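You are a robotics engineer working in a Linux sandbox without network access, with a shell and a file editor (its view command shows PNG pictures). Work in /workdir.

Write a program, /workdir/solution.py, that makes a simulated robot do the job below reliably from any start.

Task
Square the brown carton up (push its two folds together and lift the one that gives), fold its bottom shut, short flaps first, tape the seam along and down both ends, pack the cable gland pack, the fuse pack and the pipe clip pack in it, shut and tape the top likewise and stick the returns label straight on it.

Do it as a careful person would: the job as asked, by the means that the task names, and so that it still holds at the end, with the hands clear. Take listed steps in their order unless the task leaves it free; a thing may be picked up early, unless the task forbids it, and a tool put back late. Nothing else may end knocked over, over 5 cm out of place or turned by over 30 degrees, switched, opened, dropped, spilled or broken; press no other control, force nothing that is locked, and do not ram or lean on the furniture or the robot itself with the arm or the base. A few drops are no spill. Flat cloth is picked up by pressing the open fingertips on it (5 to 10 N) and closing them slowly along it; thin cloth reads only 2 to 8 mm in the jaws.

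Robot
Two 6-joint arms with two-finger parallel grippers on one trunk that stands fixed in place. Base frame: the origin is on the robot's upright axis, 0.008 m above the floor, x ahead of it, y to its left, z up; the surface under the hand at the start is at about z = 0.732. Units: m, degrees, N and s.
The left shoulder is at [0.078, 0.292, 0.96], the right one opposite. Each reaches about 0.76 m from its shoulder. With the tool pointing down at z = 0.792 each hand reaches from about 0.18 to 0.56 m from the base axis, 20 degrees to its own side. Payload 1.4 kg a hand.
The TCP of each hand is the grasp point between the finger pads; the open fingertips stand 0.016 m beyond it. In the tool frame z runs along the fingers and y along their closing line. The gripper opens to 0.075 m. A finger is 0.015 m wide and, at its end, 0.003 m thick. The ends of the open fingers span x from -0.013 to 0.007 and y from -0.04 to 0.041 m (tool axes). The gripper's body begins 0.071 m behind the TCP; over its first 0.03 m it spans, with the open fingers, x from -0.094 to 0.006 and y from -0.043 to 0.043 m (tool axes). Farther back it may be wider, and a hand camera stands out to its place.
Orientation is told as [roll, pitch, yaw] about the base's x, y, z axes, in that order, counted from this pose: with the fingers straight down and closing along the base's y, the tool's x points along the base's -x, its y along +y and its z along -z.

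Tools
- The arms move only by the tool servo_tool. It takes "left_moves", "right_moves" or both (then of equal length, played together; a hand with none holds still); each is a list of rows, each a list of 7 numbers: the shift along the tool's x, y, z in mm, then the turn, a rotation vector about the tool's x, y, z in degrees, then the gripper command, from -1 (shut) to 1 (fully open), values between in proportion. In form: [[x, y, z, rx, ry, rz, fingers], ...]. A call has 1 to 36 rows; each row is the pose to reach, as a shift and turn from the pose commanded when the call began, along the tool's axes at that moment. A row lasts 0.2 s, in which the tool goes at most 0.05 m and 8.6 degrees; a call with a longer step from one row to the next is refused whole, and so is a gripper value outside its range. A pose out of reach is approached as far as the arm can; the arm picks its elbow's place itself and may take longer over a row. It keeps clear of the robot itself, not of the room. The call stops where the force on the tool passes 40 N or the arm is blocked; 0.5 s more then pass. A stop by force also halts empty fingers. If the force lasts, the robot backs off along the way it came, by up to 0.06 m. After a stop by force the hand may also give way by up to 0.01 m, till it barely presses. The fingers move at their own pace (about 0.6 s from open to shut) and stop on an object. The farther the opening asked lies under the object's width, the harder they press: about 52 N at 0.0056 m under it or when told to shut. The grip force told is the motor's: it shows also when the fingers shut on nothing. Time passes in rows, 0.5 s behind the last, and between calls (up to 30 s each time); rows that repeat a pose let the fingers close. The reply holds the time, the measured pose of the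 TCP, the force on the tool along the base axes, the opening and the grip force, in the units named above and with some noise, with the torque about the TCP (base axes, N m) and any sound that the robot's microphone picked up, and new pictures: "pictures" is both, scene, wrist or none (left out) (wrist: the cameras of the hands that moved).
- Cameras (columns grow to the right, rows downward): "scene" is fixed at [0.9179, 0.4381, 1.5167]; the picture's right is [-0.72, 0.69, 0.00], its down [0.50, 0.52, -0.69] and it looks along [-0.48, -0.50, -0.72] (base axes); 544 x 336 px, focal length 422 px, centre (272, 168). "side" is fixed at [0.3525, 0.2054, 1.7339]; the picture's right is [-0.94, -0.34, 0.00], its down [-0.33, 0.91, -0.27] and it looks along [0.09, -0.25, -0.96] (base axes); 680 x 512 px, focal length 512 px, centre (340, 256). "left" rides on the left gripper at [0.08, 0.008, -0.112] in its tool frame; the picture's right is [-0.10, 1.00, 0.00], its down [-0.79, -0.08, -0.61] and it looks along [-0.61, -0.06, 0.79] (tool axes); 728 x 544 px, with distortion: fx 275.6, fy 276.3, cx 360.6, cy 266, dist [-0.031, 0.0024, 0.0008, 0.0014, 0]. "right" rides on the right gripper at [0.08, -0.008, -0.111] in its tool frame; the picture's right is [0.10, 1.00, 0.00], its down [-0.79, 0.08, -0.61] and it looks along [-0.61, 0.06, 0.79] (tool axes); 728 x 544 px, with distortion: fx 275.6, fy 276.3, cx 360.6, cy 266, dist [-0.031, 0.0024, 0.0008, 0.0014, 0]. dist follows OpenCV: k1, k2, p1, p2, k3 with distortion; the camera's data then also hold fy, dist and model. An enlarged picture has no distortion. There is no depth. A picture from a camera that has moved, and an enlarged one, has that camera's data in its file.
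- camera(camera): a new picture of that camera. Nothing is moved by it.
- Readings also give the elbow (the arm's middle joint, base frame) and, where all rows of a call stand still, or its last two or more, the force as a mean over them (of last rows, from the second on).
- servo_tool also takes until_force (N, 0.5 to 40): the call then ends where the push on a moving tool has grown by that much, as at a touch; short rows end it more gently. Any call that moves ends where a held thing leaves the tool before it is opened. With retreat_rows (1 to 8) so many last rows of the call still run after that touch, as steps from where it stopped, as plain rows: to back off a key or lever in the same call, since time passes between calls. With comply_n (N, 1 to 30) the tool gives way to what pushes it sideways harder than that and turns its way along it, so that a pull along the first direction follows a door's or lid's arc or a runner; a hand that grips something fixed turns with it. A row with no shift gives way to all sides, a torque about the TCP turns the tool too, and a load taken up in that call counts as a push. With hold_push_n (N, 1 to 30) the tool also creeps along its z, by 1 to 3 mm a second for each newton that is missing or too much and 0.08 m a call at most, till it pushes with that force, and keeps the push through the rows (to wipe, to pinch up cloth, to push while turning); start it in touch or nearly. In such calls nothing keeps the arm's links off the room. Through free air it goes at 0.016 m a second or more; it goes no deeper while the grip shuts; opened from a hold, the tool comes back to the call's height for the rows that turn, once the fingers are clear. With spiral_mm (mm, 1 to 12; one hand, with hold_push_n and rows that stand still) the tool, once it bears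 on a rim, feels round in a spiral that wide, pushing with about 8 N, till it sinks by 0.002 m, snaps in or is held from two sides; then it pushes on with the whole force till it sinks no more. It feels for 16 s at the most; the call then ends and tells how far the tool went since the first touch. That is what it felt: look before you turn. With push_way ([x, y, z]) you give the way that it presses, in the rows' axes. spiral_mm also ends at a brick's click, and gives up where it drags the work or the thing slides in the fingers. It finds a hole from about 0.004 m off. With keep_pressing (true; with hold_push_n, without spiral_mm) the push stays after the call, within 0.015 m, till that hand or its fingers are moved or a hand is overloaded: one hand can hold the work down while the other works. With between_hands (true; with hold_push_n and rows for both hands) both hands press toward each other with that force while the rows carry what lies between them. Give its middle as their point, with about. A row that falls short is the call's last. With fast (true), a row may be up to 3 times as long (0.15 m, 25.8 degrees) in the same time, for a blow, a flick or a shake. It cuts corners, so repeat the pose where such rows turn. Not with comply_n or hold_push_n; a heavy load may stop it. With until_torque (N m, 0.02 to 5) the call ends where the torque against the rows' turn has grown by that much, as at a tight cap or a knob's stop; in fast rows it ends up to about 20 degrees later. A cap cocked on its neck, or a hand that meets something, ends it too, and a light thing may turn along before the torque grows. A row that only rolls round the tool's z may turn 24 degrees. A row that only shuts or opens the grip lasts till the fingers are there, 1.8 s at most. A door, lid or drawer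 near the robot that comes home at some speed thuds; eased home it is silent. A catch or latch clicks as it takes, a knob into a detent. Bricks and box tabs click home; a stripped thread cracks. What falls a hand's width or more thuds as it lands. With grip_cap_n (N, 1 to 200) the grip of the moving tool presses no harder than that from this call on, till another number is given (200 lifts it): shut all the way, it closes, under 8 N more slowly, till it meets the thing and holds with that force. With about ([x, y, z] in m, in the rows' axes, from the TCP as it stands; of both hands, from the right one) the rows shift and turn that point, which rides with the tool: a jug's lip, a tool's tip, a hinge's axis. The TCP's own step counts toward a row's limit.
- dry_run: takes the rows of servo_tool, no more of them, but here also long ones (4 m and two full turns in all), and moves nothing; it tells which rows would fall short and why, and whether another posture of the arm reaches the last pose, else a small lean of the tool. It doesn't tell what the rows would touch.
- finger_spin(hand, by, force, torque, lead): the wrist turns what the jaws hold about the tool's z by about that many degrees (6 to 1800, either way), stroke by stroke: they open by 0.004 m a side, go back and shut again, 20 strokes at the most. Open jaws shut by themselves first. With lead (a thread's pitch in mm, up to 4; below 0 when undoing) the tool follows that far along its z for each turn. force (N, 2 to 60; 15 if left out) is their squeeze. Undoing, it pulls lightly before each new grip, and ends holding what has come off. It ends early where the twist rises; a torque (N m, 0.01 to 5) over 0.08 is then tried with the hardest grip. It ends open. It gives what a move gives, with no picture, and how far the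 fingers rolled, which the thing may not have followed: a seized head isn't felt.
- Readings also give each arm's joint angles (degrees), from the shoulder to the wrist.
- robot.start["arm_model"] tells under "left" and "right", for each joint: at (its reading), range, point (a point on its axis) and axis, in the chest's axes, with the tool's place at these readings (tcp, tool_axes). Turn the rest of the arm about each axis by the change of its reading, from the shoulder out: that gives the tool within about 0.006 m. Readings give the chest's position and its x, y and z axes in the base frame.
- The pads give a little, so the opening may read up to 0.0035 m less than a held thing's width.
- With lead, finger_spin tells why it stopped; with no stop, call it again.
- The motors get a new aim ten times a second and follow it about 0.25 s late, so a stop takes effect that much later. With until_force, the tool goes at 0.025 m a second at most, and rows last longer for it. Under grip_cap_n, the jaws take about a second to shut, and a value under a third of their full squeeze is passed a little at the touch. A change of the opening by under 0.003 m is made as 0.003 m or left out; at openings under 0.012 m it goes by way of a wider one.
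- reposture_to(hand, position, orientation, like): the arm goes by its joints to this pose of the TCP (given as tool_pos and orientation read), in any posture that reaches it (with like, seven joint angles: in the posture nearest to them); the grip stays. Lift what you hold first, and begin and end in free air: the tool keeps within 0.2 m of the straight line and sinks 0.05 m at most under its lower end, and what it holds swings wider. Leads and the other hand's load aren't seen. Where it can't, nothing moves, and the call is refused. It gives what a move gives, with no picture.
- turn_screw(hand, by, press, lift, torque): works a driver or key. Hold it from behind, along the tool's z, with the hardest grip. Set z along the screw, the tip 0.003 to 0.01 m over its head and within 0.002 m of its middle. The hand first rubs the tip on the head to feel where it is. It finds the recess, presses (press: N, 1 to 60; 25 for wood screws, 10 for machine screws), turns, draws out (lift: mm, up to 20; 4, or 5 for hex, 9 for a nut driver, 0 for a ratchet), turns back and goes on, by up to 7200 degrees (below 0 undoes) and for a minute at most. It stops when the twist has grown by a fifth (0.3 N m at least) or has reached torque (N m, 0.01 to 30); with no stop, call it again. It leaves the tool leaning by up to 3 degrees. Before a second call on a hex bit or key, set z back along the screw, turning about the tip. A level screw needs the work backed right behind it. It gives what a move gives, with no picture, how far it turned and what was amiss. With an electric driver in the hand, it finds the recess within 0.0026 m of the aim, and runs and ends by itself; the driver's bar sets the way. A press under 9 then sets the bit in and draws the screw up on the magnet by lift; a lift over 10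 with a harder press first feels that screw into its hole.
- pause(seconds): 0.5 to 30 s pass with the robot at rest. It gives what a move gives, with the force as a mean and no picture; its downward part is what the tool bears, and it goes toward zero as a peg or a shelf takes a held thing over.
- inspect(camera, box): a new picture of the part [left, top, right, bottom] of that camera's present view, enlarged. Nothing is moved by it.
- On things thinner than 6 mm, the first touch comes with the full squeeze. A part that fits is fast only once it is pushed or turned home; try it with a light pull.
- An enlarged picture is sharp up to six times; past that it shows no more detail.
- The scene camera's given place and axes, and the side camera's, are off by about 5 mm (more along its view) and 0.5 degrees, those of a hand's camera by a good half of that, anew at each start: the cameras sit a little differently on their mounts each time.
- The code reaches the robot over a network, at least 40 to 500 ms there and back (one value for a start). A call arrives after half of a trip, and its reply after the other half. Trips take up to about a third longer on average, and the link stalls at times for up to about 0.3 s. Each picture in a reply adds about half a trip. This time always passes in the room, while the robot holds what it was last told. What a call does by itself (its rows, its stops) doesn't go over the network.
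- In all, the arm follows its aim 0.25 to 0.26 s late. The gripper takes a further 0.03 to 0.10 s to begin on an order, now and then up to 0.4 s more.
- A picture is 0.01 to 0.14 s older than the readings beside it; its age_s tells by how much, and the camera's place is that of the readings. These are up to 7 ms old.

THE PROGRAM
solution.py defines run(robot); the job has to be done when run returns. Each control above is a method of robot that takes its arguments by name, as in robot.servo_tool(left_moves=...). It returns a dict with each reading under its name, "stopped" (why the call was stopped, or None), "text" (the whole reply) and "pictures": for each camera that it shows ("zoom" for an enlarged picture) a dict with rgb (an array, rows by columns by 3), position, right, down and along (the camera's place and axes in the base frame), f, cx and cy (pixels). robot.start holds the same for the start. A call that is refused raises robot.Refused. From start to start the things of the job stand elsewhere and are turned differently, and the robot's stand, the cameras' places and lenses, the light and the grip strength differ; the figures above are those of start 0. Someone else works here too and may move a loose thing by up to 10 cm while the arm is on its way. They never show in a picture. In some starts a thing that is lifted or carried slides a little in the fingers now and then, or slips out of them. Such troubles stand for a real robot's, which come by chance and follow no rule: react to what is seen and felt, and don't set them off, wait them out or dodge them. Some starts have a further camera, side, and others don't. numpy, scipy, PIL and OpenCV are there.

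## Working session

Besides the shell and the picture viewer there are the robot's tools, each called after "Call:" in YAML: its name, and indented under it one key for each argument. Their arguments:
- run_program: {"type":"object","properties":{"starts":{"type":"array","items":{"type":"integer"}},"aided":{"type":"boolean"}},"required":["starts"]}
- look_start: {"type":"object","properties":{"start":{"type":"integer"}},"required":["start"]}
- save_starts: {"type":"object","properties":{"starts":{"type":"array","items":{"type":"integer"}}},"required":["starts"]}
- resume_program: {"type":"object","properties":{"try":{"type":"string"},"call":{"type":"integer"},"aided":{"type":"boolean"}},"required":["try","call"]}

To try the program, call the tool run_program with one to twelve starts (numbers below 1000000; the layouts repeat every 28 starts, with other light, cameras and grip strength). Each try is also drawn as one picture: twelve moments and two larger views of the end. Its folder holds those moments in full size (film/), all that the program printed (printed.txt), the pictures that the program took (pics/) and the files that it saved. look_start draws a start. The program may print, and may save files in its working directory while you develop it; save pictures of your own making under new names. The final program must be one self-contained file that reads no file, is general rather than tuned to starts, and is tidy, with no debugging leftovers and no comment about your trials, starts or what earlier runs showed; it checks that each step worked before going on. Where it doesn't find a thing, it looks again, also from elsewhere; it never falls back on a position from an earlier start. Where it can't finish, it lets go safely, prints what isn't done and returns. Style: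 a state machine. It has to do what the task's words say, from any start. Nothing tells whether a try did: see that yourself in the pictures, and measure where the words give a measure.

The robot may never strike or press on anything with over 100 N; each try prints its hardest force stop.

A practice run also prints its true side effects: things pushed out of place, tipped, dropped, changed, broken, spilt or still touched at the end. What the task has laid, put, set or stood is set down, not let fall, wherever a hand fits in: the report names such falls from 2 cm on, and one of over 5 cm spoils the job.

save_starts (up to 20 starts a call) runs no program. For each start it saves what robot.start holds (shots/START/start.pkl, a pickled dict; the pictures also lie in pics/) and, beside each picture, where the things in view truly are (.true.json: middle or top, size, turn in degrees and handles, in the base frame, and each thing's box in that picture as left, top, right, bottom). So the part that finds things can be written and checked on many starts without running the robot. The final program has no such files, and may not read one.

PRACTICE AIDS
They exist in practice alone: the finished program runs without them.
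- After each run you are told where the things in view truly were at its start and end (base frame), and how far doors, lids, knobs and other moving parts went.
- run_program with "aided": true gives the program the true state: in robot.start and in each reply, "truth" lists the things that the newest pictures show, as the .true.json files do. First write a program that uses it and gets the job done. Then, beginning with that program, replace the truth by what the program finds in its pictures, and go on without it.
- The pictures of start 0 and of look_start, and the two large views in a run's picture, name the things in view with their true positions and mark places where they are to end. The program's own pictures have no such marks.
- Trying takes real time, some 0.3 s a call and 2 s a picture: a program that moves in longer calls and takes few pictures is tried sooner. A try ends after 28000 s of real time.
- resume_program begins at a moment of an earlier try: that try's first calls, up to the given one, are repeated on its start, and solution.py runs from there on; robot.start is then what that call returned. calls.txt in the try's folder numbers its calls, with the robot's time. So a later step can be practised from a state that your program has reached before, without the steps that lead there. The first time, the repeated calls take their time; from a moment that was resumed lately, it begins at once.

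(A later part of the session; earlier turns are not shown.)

```bash
cd /workdir && cat core.py dev.py
```

```text
import cv2
import numpy as np
from scipy.optimize import least_squares
from scipy.spatial.distance import cdist
from scipy.spatial.transform import Rotation

X, Y, Z = np.eye(3)
DOWN = np.diag([-1.0, 1.0, -1.0])


class Setback(Exception):
    """A step did not come out as it should."""


# ---------------------------------------------------------------- geometry

def unit(v):
    v = np.asarray(v, float)
    return v / np.linalg.norm(v)


def cross(a, b):
    a, b = np.asarray(a, float), np.asarray(b, float)
    return a[..., [1, 2, 0]] * b[..., [2, 0, 1]] - a[..., [2, 0, 1]] * b[..., [1, 2, 0]]


def sin(deg):
    return np.sin(np.radians(deg))


def cos(deg):
    return np.cos(np.radians(deg))


def wrap(deg, period=360):
    return (deg + period / 2) % period - period / 2


def heading(v):
    return np.degrees(np.arctan2(v[1], v[0]))


def rot(axis, deg):
    x, y, z = unit(axis)
    K = np.array([[0, -z, y], [z, 0, -x], [-y, x, 0]])
    return np.eye(3) + sin(deg) * K + (1 - cos(deg)) * K @ K


def rotvec(R):
    return Rotation.from_matrix(R).as_rotvec(degrees=True)


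def rpy(roll, pitch, yaw):
    return rot(Z, yaw) @ rot(Y, pitch) @ rot(X, roll) @ DOWN


def aim(z, x=None, y=None):
    """Axes whose z is given and whose x (or y) lies as near as it can to the one given."""
    z = unit(z)
    x = unit(cross(cross(z, x) if y is None else y, z))
    return np.column_stack([x, cross(z, x), z])


def pose(p=(0, 0, 0), R=None):
    T = np.eye(4)
    T[:3, 3] = p
    if R is not None:
        T[:3, :3] = R
    return T


def inv(T):
    return pose(-T[:3, :3].T @ T[:3, 3], T[:3, :3].T)


def app(T, p):
    return np.asarray(p, float) @ T[:3, :3].T + T[:3, 3]


def shifted(T, d):
    return pose(T[:3, 3] + d, T[:3, :3])


def turned(T, point, axis, deg):
    R = rot(axis, deg)
    return pose(point - R @ point, R) @ T


def apart(A, B):
    """Distance and angle between two poses."""
    c = (np.trace(A[:3, :3].T @ B[:3, :3]) - 1) / 2
    return np.linalg.norm(A[:3, 3] - B[:3, 3]), np.degrees(np.arccos(np.clip(c, -1, 1)))


def blend(A, B, t):
    w = rotvec(A[:3, :3].T @ B[:3, :3])
    R = A[:3, :3] @ Rotation.from_rotvec(w * t, degrees=True).as_matrix()
    return pose(A[:3, 3] * (1 - t) + B[:3, 3] * t, R)


# ---------------------------------------------------------------- the arms

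JOINT_LOW = np.array([-148, -88, 2, -88, 2, -118.0])
JOINT_HIGH = np.array([173, 118, 175, 88, 178, 118.0])
STIFFNESS = np.array([80, 80, 80, 10, 10, 10.0])        # N m per radian
DEAD_BAND = np.array([0.1, 0.6, 0.5, 0.6, 0.4, 0.3])    # degrees by which friction holds a joint back
UPPER_ARM, FOREARM, WRIST_LINK, ELBOW_OFFSET = 0.264, 0.2522, 0.074, np.radians(13.76)
WRIST = np.array([-0.0441, 0, -0.1664])                 # in tool axes
TIP = np.array([0, 0, 0.016])
OPEN = 0.075


def dot(a, b):
    return (a * b).sum(-1)


def ik(sign, T):
    """Joint angles of the left (+1) or right (-1) arm for tool poses, and the reach left over."""
    x, z = T[..., :3, 0], T[..., :3, 2]
    W = T[..., :3, 3] + T[..., :3, :3] @ WRIST - [0.06, 0.3 * sign, 0.96]
    az = np.arctan2(W[..., 1], W[..., 0])
    out = np.multiply.outer(np.cos(az), X) + np.multiply.outer(np.sin(az), Y)
    phi = np.arctan2(dot(z, out), z[..., 2]) % (2 * np.pi)
    r = dot(W, out) - 0.02 - WRIST_LINK * np.sin(phi)
    h = W[..., 2] - WRIST_LINK * np.cos(phi)
    span = np.hypot(r, h)
    bend = np.arccos(np.clip((span ** 2 - UPPER_ARM ** 2 - FOREARM ** 2) / (2 * UPPER_ARM * FOREARM), -1, 1))
    q2 = np.arctan2(r, h) - np.arctan2(FOREARM * np.sin(bend), UPPER_ARM + FOREARM * np.cos(bend))
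    q3 = bend + ELBOW_OFFSET
    q5 = np.pi / 2 + sign * np.arcsin(np.clip(cross(out, z)[..., 2], -1, 1))
    a5 = -np.cos(phi)[..., None] * out + np.multiply.outer(np.sin(phi), Z)
    q6 = sign * np.arctan2(dot(cross(a5, x), z), -dot(a5, x))
    return np.degrees(np.stack([-sign * az, q2, q3, phi - q2 - q3, q5, q6], -1)), UPPER_ARM + FOREARM - span


def fk(sign, q):
    """Tool poses for joint angles, with a point on and the direction of each joint's axis."""
    q = np.moveaxis(np.radians(q), -1, 0)[..., None]
    out = np.cos(q[0]) * X - sign * np.sin(q[0]) * Y
    side = cross(Z, out)

    def lean(a):
        return np.sin(a) * out + np.cos(a) * Z

    base = np.array([0.06, 0.3 * sign, 0.96]) + 0 * out
    shoulder = base + 0.02 * out
    elbow = shoulder + UPPER_ARM * lean(q[1])
    cuff = elbow + FOREARM * lean(q[1] + q[2] - ELBOW_OFFSET)
    phi = q[1] + q[2] + q[3]
    wrist = cuff + WRIST_LINK * lean(phi)
    a5 = lean(phi - np.pi / 2)
    z = np.sin(q[4]) * lean(phi) - sign * np.cos(q[4]) * side
    x = sign * np.sin(q[5]) * cross(z, a5) - np.cos(q[5]) * a5
    T = np.zeros(x.shape[:-1] + (4, 4))
    T[..., :3, :] = np.stack([x, cross(z, x), z, wrist - WRIST[0] * x - WRIST[2] * z], -1)
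    T[..., 3, 3] = 1
    return (T, np.stack([base, shoulder, elbow, cuff, wrist, wrist], -2),
            np.stack([0 * out - sign * Z, side, side, side, sign * a5, -sign * z], -2))


def leeway(sign, T):
    """How far poses are inside the arm's limits, in degrees or millimetres of reach."""
    q, slack = ik(sign, T)
    return np.minimum(np.minimum(q - JOINT_LOW, JOINT_HIGH - q).min(-1), slack * 1000)


# Balls (x, y, z, radius; millimetres, tool axes) that enclose one finger and the rest of the hand.
FINGER_BALLS = np.array([(1, 1, 12, 5), (-3, 2, 0, 8), (-3, 4, -16, 9), (-18, 4, -18, 9), (-6, 10, -34, 12),
                         (-30, 10, -36, 12), (-8, 13, -55, 14), (-33, 13, -55, 14), (-58, 13, -55, 14),
                         (-83, 13, -60, 14)]) / 1000
HAND_BALLS = np.array([(x, y, -75, 18) for x in (-9, -44, -79) for y in (-30, 0, 30)]
                      + [(-44, 0, z, 34) for z in (-105, -135, -165, -190)]
                      + [(x, 0, -122, 10) for x in (0, 20, 40, 60)] + [(87, 0, -122, 17), (-83, 0, -100, 20)]) / 1000


class Block:
    """An oriented box that the arms keep clear of."""

    def __init__(self, T, size, middle=(0, 0, 0)):
        self.T, self.half = T @ pose(middle), np.asarray(size, float) / 2

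    def distance(self, points):
        d = np.abs((points - self.T[:3, 3]) @ self.T[:3, :3]) - self.half
        return np.linalg.norm(np.maximum(d, 0), axis=-1) + np.minimum(d.max(-1), 0)


class Balls:
    """Balls (x, y, z, radius) that an arm keeps clear of."""

    def __init__(self, balls):
        self.balls = balls

    def distance(self, points):
        d = cdist(points.reshape(-1, 3), self.balls[:, :3]) - self.balls[:, 3]
        return d.min(1).reshape(points.shape[:-1])


TRUNK = [Block(pose((0.0, 0, 0.8)), (0.22, 0.8, 0.16)), Block(pose((-0.03, 0, 1.3)), (0.08, 0.08, 1.0)),
         Block(pose((0.06, 0.3, 0.9)), (0.08, 0.08, 0.16)), Block(pose((0.06, -0.3, 0.9)), (0.08, 0.08, 0.16))]


class Way:
    """A waypoint: where the tool is to be, the force it is to exert there and its opening."""

    def __init__(self, T, force=(0, 0, 0), gap=None):
        self.T, self.force, self.gap = T, np.asarray(force, float), gap


class Arm:
    """One soft arm. Commands lead the wanted pose by what load and friction take away."""

    def __init__(self, name, reply):
        self.name, self.sign = name, 1 if name == 'left' else -1
        self.read(reply)
        self.order = self.gap
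        self.carry()
        self.halted()

    def read(self, reply):
        self.T = pose(reply[self.name + '_tool_pos'], rpy(*reply[self.name + '_orientation']))
        self.gap = reply[self.name + '_finger_gap']

    def halted(self):
        self.command, self.goal = self.T, self.T
        self.force, self.lead, self.trim = np.zeros(3), np.zeros(6), np.zeros(6)

    def carry(self, weight=0.0, middle=TIP, contact=TIP, balls=()):
        """Tells the arm what it holds: its weight, middle, working point and shape, in tool axes."""
        self.weight, self.middle, self.contact, self.load = weight, middle, contact, np.reshape(balls, (-1, 4))

    def balls(self, q, gap=None):
        """The balls that enclose the arm and its load at these joint angles."""
        finger = FINGER_BALLS + [0, (self.gap if gap is None else gap) / 2, 0, 0]
        local = np.vstack([finger, finger * [1, -1, 1, 1], HAND_BALLS, self.load])
        T, joints, axes = fk(self.sign, q)
        hand = np.swapaxes(T[..., :3, :3] @ local[:, :3].T, -1, -2) + T[..., None, :3, 3]
        elbow, cuff, wrist = joints[..., 2, :], joints[..., 3, :], joints[..., 4, :]
        crook = elbow + 0.24 * cross(cuff - elbow, axes[..., 2, :])
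        links = [wrist + d * self.sign * axes[..., 4, :] for d in (0.035, 0.065)]
        links += [cuff + t * (crook - cuff) for t in np.linspace(0, 1, 6)] + [elbow]
        middles = np.concatenate([hand, np.stack(links, -2)], -2)
        radii = np.concatenate([local[:, 3], [0.04] * len(links)])
        return np.concatenate([middles, np.broadcast_to(radii[:, None], middles.shape[:-1] + (1,))], -1)

    def clearance(self, q, obstacles, gap=None):
        balls = self.balls(q, gap)
        return np.min([(o.distance(balls[..., :3]) - balls[..., 3]).min(-1) for o in obstacles], 0)

    def route(self, T, obstacles, gap, margin=0.025):
        """Poses that lead the arm to T past the obstacles when joined in joint space, or None."""
        ends = np.array([ik(self.sign, self.goal)[0], ik(self.sign, T)[0]])
        room = np.minimum(self.clearance(ends, obstacles, gap) - 0.003, margin)

        def free(a, b):
            q = np.linspace(a, b, int(np.abs(b - a).max() / 2.5) + 2)
            need = np.minimum((room + 0.0006 * np.abs(q[:, None] - ends).max(-1)).min(1), margin)
            return (self.clearance(q, obstacles, gap) >= need).all()

        if free(*ends):
            return [T]
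        rng = np.random.default_rng(0)
        trees, weight = ([[ends[0]]], [[ends[1]]]), np.array([1, 1, 0.8, 0.5, 0.4, 0.2])
        for i in range(1500):
            spread = (8 + i / 15) / np.sqrt(weight)
            q = np.clip(rng.normal(ends[0] + rng.random() * (ends[1] - ends[0]), spread), JOINT_LOW + 8, JOINT_HIGH - 8)
            if q[2] < 25 or np.abs(ik(self.sign, fk(self.sign, q)[0])[0] - q).max() > 1 or not free(q, q):
                continue
            joined = []
            for tree in trees:
                near = sorted(tree, key=lambda path: np.linalg.norm((path[-1] - q) * weight))[:3]
                path = next((path for path in near if free(path[-1], q)), None)
                if path is not None:
                    tree.append(path + [q])
                    joined.append(path)
            if len(joined) == 2:
                path, at, poses = joined[0] + [q] + joined[1][::-1], 0, []
                while at < len(path) - 1:
                    at = next(k for k in range(len(path) - 1, at, -1) if k == at + 1 or free(path[at], path[k]))
                    poses.append(fk(self.sign, path[at])[0])
                return poses
        return None

    def levers(self, q, point):
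        """Motion of a point of the tool per radian of each joint."""
        T, points, axes = fk(self.sign, q)
        return cross(axes, app(T, point) - points)

    def step(self, T, force):
        """Moves the goal on to T and returns the command that brings the tool there."""
        q = ik(self.sign, T)[0]
        change = q - ik(self.sign, self.goal)[0]
        self.lead = np.clip(self.lead + change / 0.4, -1, 1)
        self.trim = self.trim * np.exp(-np.abs(change).max() / 25)
        self.goal, self.force = T, force
        torque = self.levers(q, self.contact) @ force + self.levers(q, self.middle) @ (self.weight * Z)
        return fk(self.sign, q + np.degrees(torque / STIFFNESS) + self.lead * DEAD_BAND + self.trim)[0]

    def error(self):
        """Where the contact point is, less where it is meant to be."""
        return app(self.T, self.contact) - app(self.goal, self.contact)

    def correct(self, blocked=()):
        """Works the remaining error into the next command, except along blocked directions."""
        goal = shifted(self.goal, sum((d * (d @ self.error()) for d in blocked), np.zeros(3)))
        miss = ik(self.sign, goal)[0] - ik(self.sign, self.T)[0]
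        off = np.abs(miss) > 0.12
        self.trim = self.trim + 0.8 * miss * off
        self.lead = np.where(off & (miss * self.lead < 0), 0.5 * np.sign(miss), self.lead)

    def push(self):
        """The force that the contact point exerts, reckoned from how far the joints are bent."""
        q = ik(self.sign, self.T)[0]
        torque = STIFFNESS * np.radians(ik(self.sign, self.command)[0] - q)
        torque -= self.levers(q, self.middle) @ (self.weight * Z)
        trust = 1 / (STIFFNESS * (DEAD_BAND + 0.1))
        return np.linalg.lstsq(self.levers(q, self.contact) * trust[:, None], torque * trust, rcond=None)[0]


class Body:
    """Both arms and the cameras."""

    def __init__(self, robot):
        self.robot = robot
        self.left, self.right = self.arms = Arm('left', robot.start), Arm('right', robot.start)

    def take(self, reply):
        for arm in self.arms:
            arm.read(reply)
        return reply

    def move(self, left=None, right=None, speed=0.2, rest=0, by_joints=False, **options):
        """Leads the arms through waypoints together. Returns False if a stop cut that short."""
        ways = {}
        for arm, way in ((self.left, left), (self.right, right)):
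            if way is not None:
                ways[arm] = [w if isinstance(w, Way) else Way(w) for w in (way if isinstance(way, list) else [way])]
        rows = {arm: [(arm.command, arm.order)] for arm in ways}
        for i in range(max(map(len, ways.values()))):
            legs = {arm: (Way(arm.goal, arm.force, arm.order), way[min(i, len(way) - 1)]) for arm, way in ways.items()}
            count = max(self.rows_for(arm, a.T, b.T, speed, by_joints) for arm, (a, b) in legs.items())
            for t in np.arange(1, count + 1) / count:
                aims = {}
                for arm, (a, b) in legs.items():
                    if by_joints:
                        T = fk(arm.sign, (1 - t) * ik(arm.sign, a.T)[0] + t * ik(arm.sign, b.T)[0])[0]
                    else:
                        T = blend(a.T, b.T, t)
                    arm.order = a.gap if b.gap is None else b.gap
                    aims[arm] = rows[arm][-1][0], arm.step(T, (1 - t) * a.force + t * b.force)
                parts = max(self.rows_for(arm, a, b, 0.24, False) for arm, (a, b) in aims.items())
                for arm, (a, b) in aims.items():
                    rows[arm] += [(blend(a, b, (k + 1) / parts), arm.order) for k in range(parts)]
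        return self.play({arm: path[1:] + path[-1:] * rest for arm, path in rows.items()}, options)

    @staticmethod
    def rows_for(arm, A, B, speed, by_joints):
        length, angle = apart(A, B)
        if by_joints:
            angle = max(angle, np.abs(ik(arm.sign, A)[0] - ik(arm.sign, B)[0]).max())
        return max(1, int(np.ceil(max(length / (0.2 * speed), angle / min(8.3, 3 + 25 * speed)))))

    def play(self, rows, options):
        for start in range(0, len(next(iter(rows.values()))), 36):
            moves = {}
            for arm, path in rows.items():
                steps = [(inv(arm.command) @ T, gap) for T, gap in path[start:start + 36]]
                moves[arm.name + '_moves'] = [
                    [*(1000 * D[:3, 3]).tolist(), *rotvec(D[:3, :3]).tolist(), float(2 * gap / OPEN - 1)]
                    for D, gap in steps]
                arm.command = path[start:start + 36][-1][0]
            if self.take(self.robot.servo_tool(**moves, **options))['stopped']:
                for arm in rows:
                    arm.halted()
                return False
        return True

    def go(self, arm, way, **options):
        return self.move(**{arm.name: way}, **options)

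    def other(self, arm):
        return self.right if arm is self.left else self.left

    def travel(self, arm, T, obstacles, gap=None):
        """Takes an arm to T through free air."""
        other = self.other(arm)
        obstacles = obstacles + TRUNK + [Balls(other.balls(ik(other.sign, other.T)[0]))]
        poses = arm.route(T, obstacles, max(arm.gap, gap or 0))
        if poses is None:
            raise Setback('no free way for the %s arm' % arm.name)
        if not self.go(arm, [Way(P, gap=gap) for P in poses], by_joints=True):
            raise Setback('the %s arm met something on its way' % arm.name)

    def settle(self, *arms, within=0.002, blocked=(), tries=3):
        """Corrects the arms until their contact points are where they are meant to be."""
        for _ in range(tries):
            off = [arm for arm in arms if
                   np.linalg.norm(arm.error() - sum((d * (d @ arm.error()) for d in blocked), np.zeros(3))) > within]
            if not off:
                return
            for arm in off:
                arm.correct(blocked)
            self.move(**{arm.name: Way(arm.goal, arm.force) for arm in off})

    def grip(self, arm, gap, cap=200):
        self.go(arm, Way(arm.goal, arm.force, gap), rest=7, grip_cap_n=cap)
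        return arm.gap


import pickle
np.set_printoptions(precision=3, suppress=True, linewidth=160)
_pk = open('log.pkl', 'wb'); _log = open('log.txt', 'w'); _print = print
def print(*a): _print(*a, file=_log, flush=True)
def fmt(v, k=1): return ','.join(f'{x * k:.0f}' for x in v)
class Counted:
    def __init__(s, r, n): s.r = r; s.n = n; s.start = r.start; s.Refused = r.Refused
    def __getattr__(s, name):
        def call(**kw):
            s.n += 1
            return getattr(s.r, name)(**kw)
        return call
class Dev(Body):
    def __init__(s, robot):
        s.truth = {}; s.mem = {}; s.cams = {}
        super().__init__(Counted(robot, RESUME['n'] if RESUME else 0))
        if RESUME:
            st = pickle.loads(RESUME['state']); s.truth = st['truth']; s.mem = st['mem']
            for a, d in zip(s.arms, st['arms']): a.__dict__.update(d)
        s.take(robot.start)
    def take(s, o):
        s.fresh = {t['name']: t for t in o.get('truth') or []}; s.truth.update(s.fresh)
        if 'left_tool_pos' in o:
            s.o = o; super().take(o)
        if o.get('stopped'): print('STOP', s.robot.n, o['stopped'])
        for l in o.get('text', '').split('\n'):
            if 'sound' in l.lower() or 'heard' in l.lower(): print('SOUND', s.robot.n, l)
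        return o
    def play(s, rows, options):
        for arm, path in rows.items():
            T = np.array([T for T, _ in path]); T = T[leeway(arm.sign, T).argmin()]
            if leeway(arm.sign, T) < 0.01: print('!! reach', s.robot.n + 1, arm.name, ik(arm.sign, T)[0].round(0))
        r = super().play(rows, options); s.save()
        return r
    def save(s):
        pickle.dump(dict(n=s.robot.n, arms=[a.__dict__ for a in s.arms], truth=s.truth, fresh=list(s.fresh), mem=s.mem, o={k: v for k, v in s.o.items() if k not in ('pictures', 'truth')}), _pk); _pk.flush()
    def rep(s, tag='', *arms):
        print(s.robot.n, tag, ' || '.join(f"{a.name[0]} p {fmt(app(a.T, a.contact), 1000)} e {fmt(a.error(), 1000)} r {fmt(rotvec(a.T[:3, :3] @ a.goal[:3, :3].T))} F {fmt(a.push())} g {a.gap * 1000:.0f}" for a in arms or s.arms))
    def cam(s, c):
        return s.take(s.robot.camera(camera=c))['pictures'][c]
    def zoom(s, cam, p, r):
        if cam not in s.cams or cam in ('left', 'right'):
            s.cams[cam] = s.robot.start['pictures'][cam] if cam in ('scene', 'side') and cam in (s.robot.start.get('pictures') or {}) else s.cam(cam)
        c = s.cams[cam]; H, W = c['rgb'].shape[:2]
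        d = np.array(p) - c['position']; zz = d @ c['along']
        u, v = c['cx'] + c['f'] * (d @ c['right']) / zz, c['cy'] + c['f'] * (d @ c['down']) / zz
        rr = r * c['f'] / zz
        try:
            return s.take(s.robot.inspect(camera=cam, box=[int(max(0, u - rr)), int(max(0, v - rr)), int(min(W, u + rr)), int(min(H, v + rr))]))['pictures']['zoom']
        except s.robot.Refused as e: print('zoom refused', e)
    def angles(s, tag=''):
        c = s.fresh.get('brown carton')
        d = {''.join(w[0] for w in n.split()[2:]): t['now'] for n, t in s.fresh.items() if 'now' in t}
        w = d.get('lw', d.get('rw', 180 - d.get('bw', 999)))
        print(s.robot.n, '   ', tag, 'wall', w, ' '.join(f'{k}={v:.0f}' for k, v in sorted(d.items()) if k[-1] == 'f' and abs(v) > 1), c and (fmt(c['centre'], 1000), c['yaw'], c['tilt']))
        return w
def flat_frame(b):
    c = b.truth['brown carton']
    return pose(np.array(c['centre']) - [0, 0, .002], rot(Z, c['yaw']))
def gun_frame(b):
    g = b.truth['blue tape gun']; R = rot(Z, g['yaw'])
    return pose(np.array(g['centre']) + R @ [0.038, 0.003, -0.029], R)
def news(b):
    for n, t in b.fresh.items():
        if 'tape' in n: print('    ', t)
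def clutter(b, gun=True):
    o = [Block(pose((0.5, 0, b.mem['z'] - 0.1)), (2, 2, 0.2))]
    for n, t in b.truth.items():
        if n.endswith(('pack', 'label', 'feeder')) or (gun and n.endswith('gun')): o.append(Block(pose(t['centre'], rot(Z, t['yaw'])), t['size']))
    return o
```

```bash
cd /workdir && cat s1.py s2.py mk.py top.py
```

```text
def square(b, top=140):
    C = flat_frame(b); cx = C[:3, 0]
    def tip(p, t, off, s):
        R = aim([s * sin(t), 0, -cos(t)], x=[0, -1, 0])
        return C @ pose(np.array(p) - R @ [0, -s * off, 0.016], R)
    tl, tr, gl, gr = 20, 25, 0.004, 0.015; ol, orr = gl / 2 + 0.003, gr / 2 + 0.003
    b.move(Way(tip([-0.12, 0, 0.1], tl, ol, 1), gap=gl), Way(tip([0.27, 0, 0.1], tr, orr, -1), gap=gr))
    b.move(tip([-0.12, 0, 0.002], tl, ol, 1), tip([0.27, 0, 0.007], tr, orr, -1), speed=0.1); b.rep()
    for f, h in ((6, 0), (10, 0), (10, 0.02), (14, 0.025), (18, 0.03), (22, 0.03)):
        b.move(Way(tip([-0.112, 0, 0.004], tl, ol, 1), f * cx - 5 * Z), Way(tip([0.262, 0, h + 0.009], tr, orr, -1), -f * cx + (1 if h else -4) * Z), speed=0.1)
        w = b.angles((f, h)); b.rep()
        if w > 6: break
    def shape(a, f, back=False):
        ph = max(0, a - 70) * 0.6 if not back else max(0, a - 95) * 0.9
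        h = np.array([0.11 + 0.04 * min(1, a / 50) - 0.06 * ph / 42, 0, 0.004])
        L = h + 0.22 * np.array([-cos(ph), 0, sin(ph)]); R = h + 0.15 * np.array([cos(a - ph), 0, sin(a - ph)])
        d = unit(R - L); F = f * C[:3, :3] @ d; k = np.interp(a, [20, 70], [0, 1])
        return (Way(tip(L - 0.004 * d, np.interp(a, [30, 70, 140], [20, 35, 48]), ol, 1), F + (0.5 if ph else -F[2] - 1) * Z),
                Way(tip(R - 0.004 * k * d, np.interp(a, [0, 70, 140], [25, 50, 58]), orr * (1 - k), -1), -F, gap=0.015 + 0.01 * (a > 40)))
    for a, f in ((12, 14), (20, 10), (35, 7), (55, 5), (70, 5), (90, 5), (110, 5), (125, 5), (top, 5)):
        b.move(*shape(a, f), speed=0.1); b.rep(a); b.angles()
    b.zoom('scene', app(C, [0.08, 0, 0.15]), 0.3)
    for a, f in ((120, 3), (95, 1.5), (85, 0.5)):
        b.move(*shape(a, f, True), speed=0.1); b.rep(a); b.angles()
    b.move(shifted(b.left.goal, -0.04 * cx + 0.02 * Z), shifted(b.right.goal, 0.05 * cx), speed=0.05); b.angles()
    b.take(b.robot.pause(seconds=5)); b.angles()
    b.zoom('scene', app(C, [0.08, 0, 0.1]), 0.3)
def wall_way(B, s, lean, tilt=42, out=0.0, f=0.0, at=(0, 0)):
    """B: box frame (x to the right end, z = the side the hands come from). s=+1 left."""
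    R = rot(X, lean) @ aim([s * sin(tilt), 0, -cos(tilt)], x=[0, -1, 0])
    return Way(B @ pose(np.array([-s * (0.114 + out), -s * at[0], at[1]]) - R @ [0, -s * 0.003, 0.016], R), s * f * B[:3, 0], 0)
def roll_plan(B0, B1):
    P = {}
    for s in (1, -1):
        best = []
        for lean in range(-70, 1, 10):
            e = [max((min(20, *(leeway(s, wall_way(B, s, lean, tilt, out=o).T) for o in (0, 0.03))), -tilt) for tilt in T) for B, T in ((B0, (30, 40, 50)), (B1, (30, 40, 50, 60, 70, 80)))]
            best.append((round(min(e[0][0], e[1][0])), lean, -e[0][1], -e[1][1]))
        P[s] = max(best)
    return P
def roll(b, B0, B1, f=7, at=(0, 0)):
    P = roll_plan(B0, B1); print(P)
    both = lambda *L: [[wall_way(B, s, P[s][1], P[s][2] * (1 - t) + t * P[s][3], at=at, **k) for B, t, k in L] for s in (1, -1)]
    b.move(*both((shifted(B0, 0.1 * Z), 0, dict(out=0.05))), by_joints=True)
    b.move(*both((B0, 0, dict(out=0.03)), (B0, 0, {}), (B0, 0, dict(f=f))), speed=0.1); b.rep(); b.angles()
    path = []
    for t in np.linspace(0, 1, 7):
        B = blend(B0, B1, t); low = np.abs(B[2, :3]) @ [0.114, 0.079, 0.126]
        B[2, 3] = b.mem['z'] + low + 0.02; path.append((B, t, dict(f=f)))
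    b.move(*both(*path), speed=0.12); b.rep(); b.angles()
    b.move(*both((B1, 1, dict(f=f)), (B1, 1, {}), (B1, 1, dict(out=0.03))), speed=0.06); b.rep(); b.angles()
def box_now(b):
    t = b.truth; P = lambda n: np.array(t['brown carton' + n]['centre'])
    if 'brown carton' in b.fresh and 'brown carton back wall' in b.fresh: c = (P('') + P(' back wall')) / 2
    else: c = (P(' left wall') + P(' right wall')) / 2
    return c, heading(P(' right wall') - P(' left wall'))
def stand_up(b, B0, B1, arm, sx):
    def hold(B, bend, back=0.0, gap=None):
        H = B @ pose([0, 0.077, 0.0505], rot(X, -bend))
        return Way(H @ pose([0, 0, 0.055 + back], aim(-Z, x=[sx, 0, 0])), gap=gap)
    first = hold(B0, 0).T; first = turned(first, first[:3, 3], B0[:3, 0], -25)
    print([ik(arm.sign, T)[0].round() for T in (first, hold(B1, -3).T)])
    O = clutter(b) + [Block(B0, (0.25, 0.16, 0.25))]
    b.travel(b.left, pose([0.35, 0.3, 1.0], rpy(0, -30, -20)), O)
    b.travel(arm, shifted(first, 0.06 * B0[:3, 2]), O, 0.05); b.angles()
    b.go(arm, first, speed=0.1); b.rep('', arm); b.angles()
    b.go(arm, [hold(B0, 25, gap=0.02)], speed=0.1); b.rep('', arm); b.angles()
    b.grip(arm, 0, 20); b.rep('', arm); b.angles()
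    arm.carry(1.0)
    for ts in ((0.15, 0.3), (0.45, 0.6), (0.75, 0.9, 1)):
        path = []
        for t in ts:
            B = blend(B0, B1, t); low = np.abs(B[2, :3]) @ [0.114, 0.079, 0.126]
            B[2, 3] = b.mem['z'] + low + 0.01; path.append(hold(B, max(-3, 25 - 80 * t)))
        b.go(arm, path, speed=0.1); b.rep('', arm); b.angles()
    arm.carry()
    b.go(arm, hold(B1, -3), speed=0.06); b.rep('', arm); b.angles()
    b.go(arm, [hold(B1, -3, gap=0.04)], rest=3)
    b.go(arm, [hold(B1, -3, 0.06)]); b.rep('', arm); b.angles()
def short_way(B, s, a, tilt, f, lean=5, r=0.055, out=0.0, gap=0.04):
    u = np.array([s * sin(a), 0, cos(a)]); n = np.array([s * cos(a), 0, -sin(a)])
    p = np.array([-s * 0.11, 0, 0.047]) + r * u - (0.004 + out) * n
    R = rot(X, lean) @ aim([s * sin(tilt), 0, -cos(tilt)], x=[-s, 0, 0])
    return Way(B @ pose(p - R @ TIP, R), f * B[:3, :3] @ n, gap)
def shorts(b, B):
    O = clutter(b) + [Block(B, (0.25, 0.16, 0.25))]
    for arm in (b.right, b.left): b.travel(arm, short_way(B, arm.sign, 0, 45, 0, out=0.035).T, O, 0.04)
    for a, t, f in ((0, 45, 0), (20, 45, 2), (45, 45, 4), (70, 42, 4), (90, 40, 4), (110, 35, 4), (135, 25, 4), (150, 20, 4), (120, 30, 1), (90, 40, 0), (60, 45, 0), (30, 45, 0)):
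        b.move(*(short_way(B, s, a, t, f) for s in (1, -1)), speed=0.1); b.rep(a); b.angles()
        if a == 135: b.zoom('scene', B[:3, 3] + 0.05 * Z, 0.2)
import sys,pickle
files=[a for a in sys.argv[1:] if a.endswith('.py')]; rest=[a for a in sys.argv[1:] if not a.endswith('.py')]
res='RESUME=None\n'
if rest:
    n=int(rest[1]); f=open('runs/'+rest[0]+'/log.pkl','rb'); L=[]
    while True:
        try: L.append(pickle.load(f))
        except EOFError: break
    e=[x for x in L if x['n']<=n][-1]; print('state of call',e['n'])
    res='RESUME=%r\n'%({'n':n,'state':pickle.dumps(e)},)
open('solution.py','w').write(res+''.join(open(f).read() for f in ['core.py','dev.py']+files))
import pickle,cv2,numpy as np,json,glob
def proj(c,P):
    d=P-c['position']; z=d@c['along']
    return c['cx']+c['f']*(d@c['right'])/z, c['cy']+c['f']*(d@c['down'])/z
res=0.0038
xs=np.arange(1.0,0.1,-res); ys=np.arange(0.65,-0.8,-res)
ims=[]
for s in range(28):
    d=pickle.load(open(f'shots/{s}/start.pkl','rb'))
    T={t['name']:t for f in glob.glob(f'shots/{s}/pics/*.true.json') for t in json.load(open(f))['things']}
    z=T['fuse pack']['foot_top_z'][0]
    P=np.stack([*np.meshgrid(xs,ys,indexing='ij'),np.full((len(xs),len(ys)),z)],-1)
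    out=np.zeros(P.shape,np.uint8)
    for cam in ('scene','side'):
        c=d['pictures'][cam]; u,v=proj(c,P); H,W=c['rgb'].shape[:2]
        im=cv2.remap(c['rgb'][:,:,::-1],u.astype('f4'),v.astype('f4'),cv2.INTER_LINEAR)
        ok=(u>0)&(v>0)&(u<W-1)&(v<H-1); out[ok]=im[ok]
    px=lambda x,y:(int((0.65-y)/res),int((1-x)/res))
    for y in (0.3,-0.3): cv2.circle(out,px(0.06,y),int(0.486/res),(0,255,0),1)
    cv2.line(out,px(0.1,0),px(1,0),(255,255,0),1)
    cv2.putText(out,str(s),(5,20),0,0.7,(0,255,255),2); ims.append(out)
cv2.imwrite('v/m.png',np.vstack([np.hstack(ims[i:i+4]) for i in range(0,28,4)]))
```

```bash
cd /workdir && python3 top.py; ls shots/0/pics; ls runs
```

```text
000_left.json
000_left.png
000_left.true.json
000_right.json
000_right.png
000_right.true.json
000_scene.json
000_scene.png
000_scene.true.json
000_side.json
000_side.png
000_side.true.json
003_start0
003_start7
004_start4
004_start7
005_start6
006_start22
007_start15
008_start22
009_start22
010_start22
011_start22
012_start22
013_start15
014_start15
015_start15
016_start15
017_start22
018_start22
019_start22
020_start22
021_start22
022_start22
023_start22
024_start22
025_start22
026_start22
027_start22
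```

View /workdir/v/m.png

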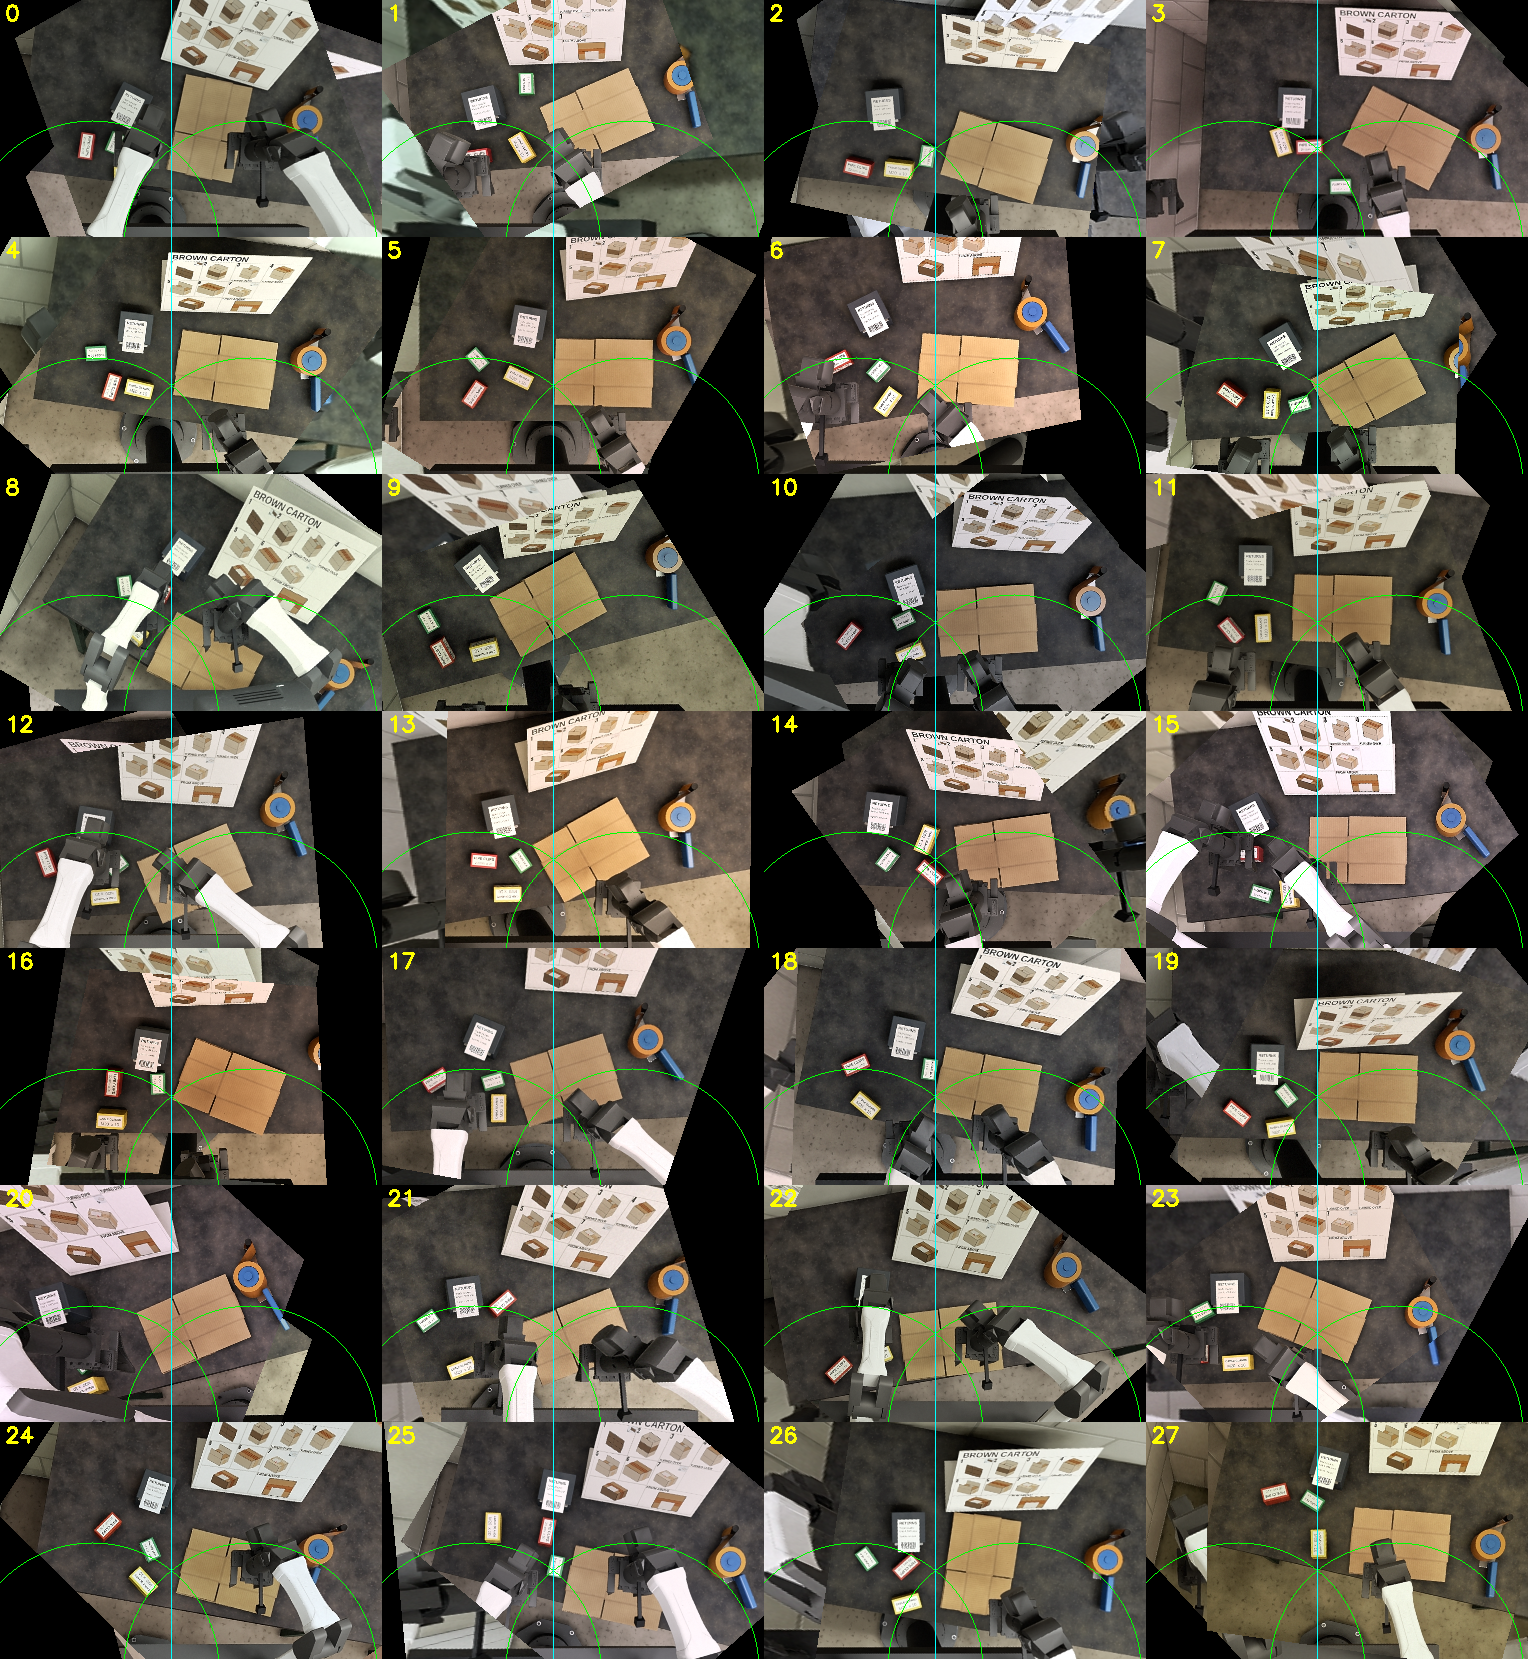

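View /workdir/start0/pics/000_scene.png

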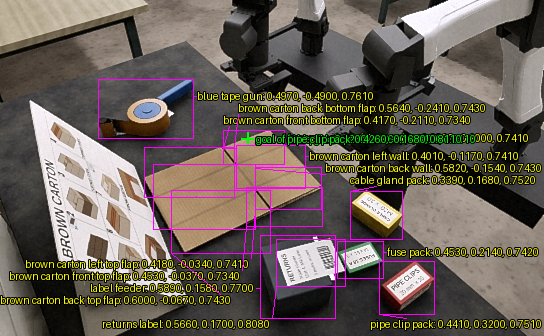

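View /workdir/start0/pics/000_side.png

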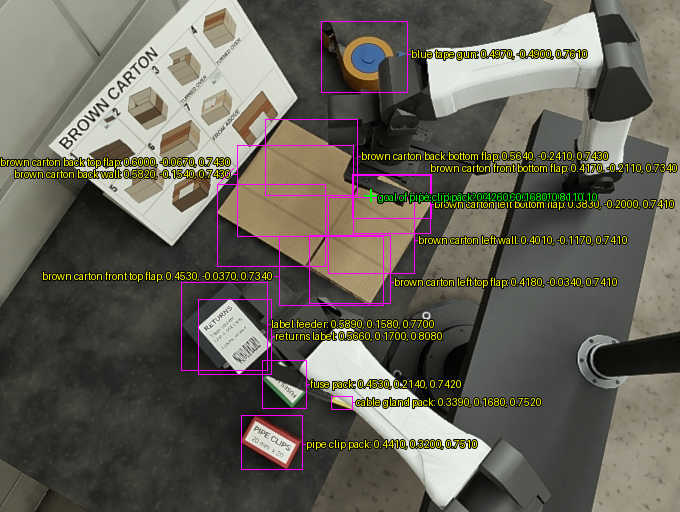

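```bash
cd /workdir && cat runs/025_start22/log.txt | cut -c1-170; echo; cat e8.py; cat runs/027_start22/log.txt | cut -c1-150; ls runs/025_start22/pics
```

```text
[ 0.387 -0.066  0.869] -70.67367532670225
34      wall 78.8  ('311,-78,869', -70.0, 90)
!! reach 35 right [ -10.   27.   90.   87.   26. -154.]
36      wall 78.8 ftf=2 ('311,-78,869', -70.0, 90)
!! reach 37 right [  -8.   24.   92.   83.   25. -151.]
37 0 l p 350,41,967 e 1,-0,-4 r 0,0,0 F -2,2,2 g 50 || r p 430,-210,948 e 6,-36,-23 r -29,14,-9 F 6,-2,54 g 50
37      wall 78.9 ftf=2 ('311,-81,869', -70.0, 90)
!! reach 40 right [  -3.   19.   99.   73.   24. -140.]
40 5 l p 353,34,971 e 2,-3,-0 r -0,-0,-0 F -1,1,1 g 50 || r p 428,-203,946 e 5,-34,-26 r -29,14,-9 F 6,-1,54 g 50
40      wall 78.9  ('309,-90,869', -68.0, 90)
!! reach 41 right [  -2.   18.  100.   71.   23. -138.]
41 10 l p 353,28,971 e 0,-5,-0 r -0,-0,-1 F -1,0,1 g 50 || r p 424,-197,943 e 3,-32,-28 r -28,15,-9 F 6,-1,53 g 50
41      wall 78.9  ('308,-98,869', -66.0, 90)
!! reach 43 right [  -1.   16.  102.   68.   23. -134.]
43 20 l p 353,20,963 e -3,-3,-6 r 0,1,-1 F -1,-0,1 g 50 || r p 422,-191,937 e 3,-35,-32 r -28,15,-10 F 5,0,50 g 50
43      wall 78.7 lbf=1 rbf=4 ('304,-109,869', -62.0, 90)
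!! reach 44 right [   1.   13.  107.   59.   26. -127.]
44 35 l p 352,11,946 e -8,0,-17 r 2,2,-1 F -1,-0,1 g 50 || r p 414,-185,925 e -0,-42,-38 r -28,16,-10 F 6,6,42 g 50
44      wall 62.9 bbf=-2 lbf=2 rbf=8 ('280,-112,869', -49.0, 90)

def run(robot):
    b = Dev(robot); C = flat_frame(b); cx = C[:3, 0]
    def tip(p, R): return C @ pose(np.array(p) - R @ TIP, R)
    R = aim(-Z, x=-Y)
    b.move(Way(tip([-0.08, 0, 0.05], R), gap=0), Way(tip([0.15, -0.09, 0.05], R), gap=0))
    b.move([tip([-0.08, 0, 0.008], R), Way(tip([-0.08, 0, 0.008], R), -15 * Z)], speed=0.04)
    for f, y in ((6, -0.08), (2, -0.08), (2, 0)):
        b.move(right=[tip([0.15, y, 0.03], R), tip([0.15, y, 0.012], R), Way(tip([0.15, y, 0.012], R), -f * Z)], speed=0.04); b.rep('', b.right)
        for x in (0.12, 0.18):
            b.move(right=Way(tip([x, y, 0.012], R), -f * Z), speed=0.04); b.rep(x, b.right); b.angles(b.o['right_ft_force'])
        b.take(b.robot.pause(seconds=5)); b.rep('wait', b.right)
        b.move(right=tip([0.15, y, 0.03], R))
3  r p 327,-140,754 e -0,1,0 r 0,-0,0 F -0,-0,-8 g 0
4 0.12 r p 325,-136,754 e 2,-25,0 r -5,-0,0 F -2,4,-8 g 0
4     [0.2, -6.0, 8.0] wall 2.0  ('388,18,744', -83.0, 0)
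5 0.18 r p 330,-149,755 e -1,21,1 r 5,0,0 F 1,-4,-4 g 0
5     [-0.2, 4.7, 3.4] wall 2.0  ('388,18,744', -83.0, 0)
6 wait r p 330,-151,755 e -0,20,1 r 4,0,0 F 1,-4,-4 g 0
8  r p 326,-139,755 e -0,1,1 r 1,-0,-0 F -0,0,-6 g 0
9 0.12 r p 323,-125,755 e -1,-14,1 r -3,0,-0 F -1,2,-4 g 0
9     [-1.6, -2.5, 2.3] wall 2.0  ('388,18,744', -83.0, 0)
10 0.18 r p 332,-155,756 e 1,15,2 r 3,-0,0 F 1,-3,-2 g 0
10     [1.4, 4.3, 2.2] wall 2.0  ('388,18,744', -83.0, 0)
11 wait r p 332,-157,755 e 2,14,1 r 3,-0,0 F 1,-3,-1 g 0
13  r p 407,-129,755 e 1,2,1 r 1,-0,0 F -0,-0,-5 g 0
14 0.12 r p 404,-116,756 e 1,-15,2 r -3,0,-0 F -1,3,-4 g 0
14     [-3.2, -3.2, 3.6] wall 2.0  ('388,18,744', -83.0, 0)
15 0.18 r p 411,-144,756 e 1,17,2 r 3,-0,0 F 1,-3,-1 g 0
15     [1.9, 3.4, 1.6] wall 2.0  ('388,18,744', -83.0, 0)
16 wait r p 411,-144,755 e 1,16,1 r 3,-0,0 F 1,-3,-1 g 0
050_side.json
050_side.png
051_zoom.json
051_zoom.png
055_zoom.json
055_zoom.png
058_zoom.json
058_zoom.png
```

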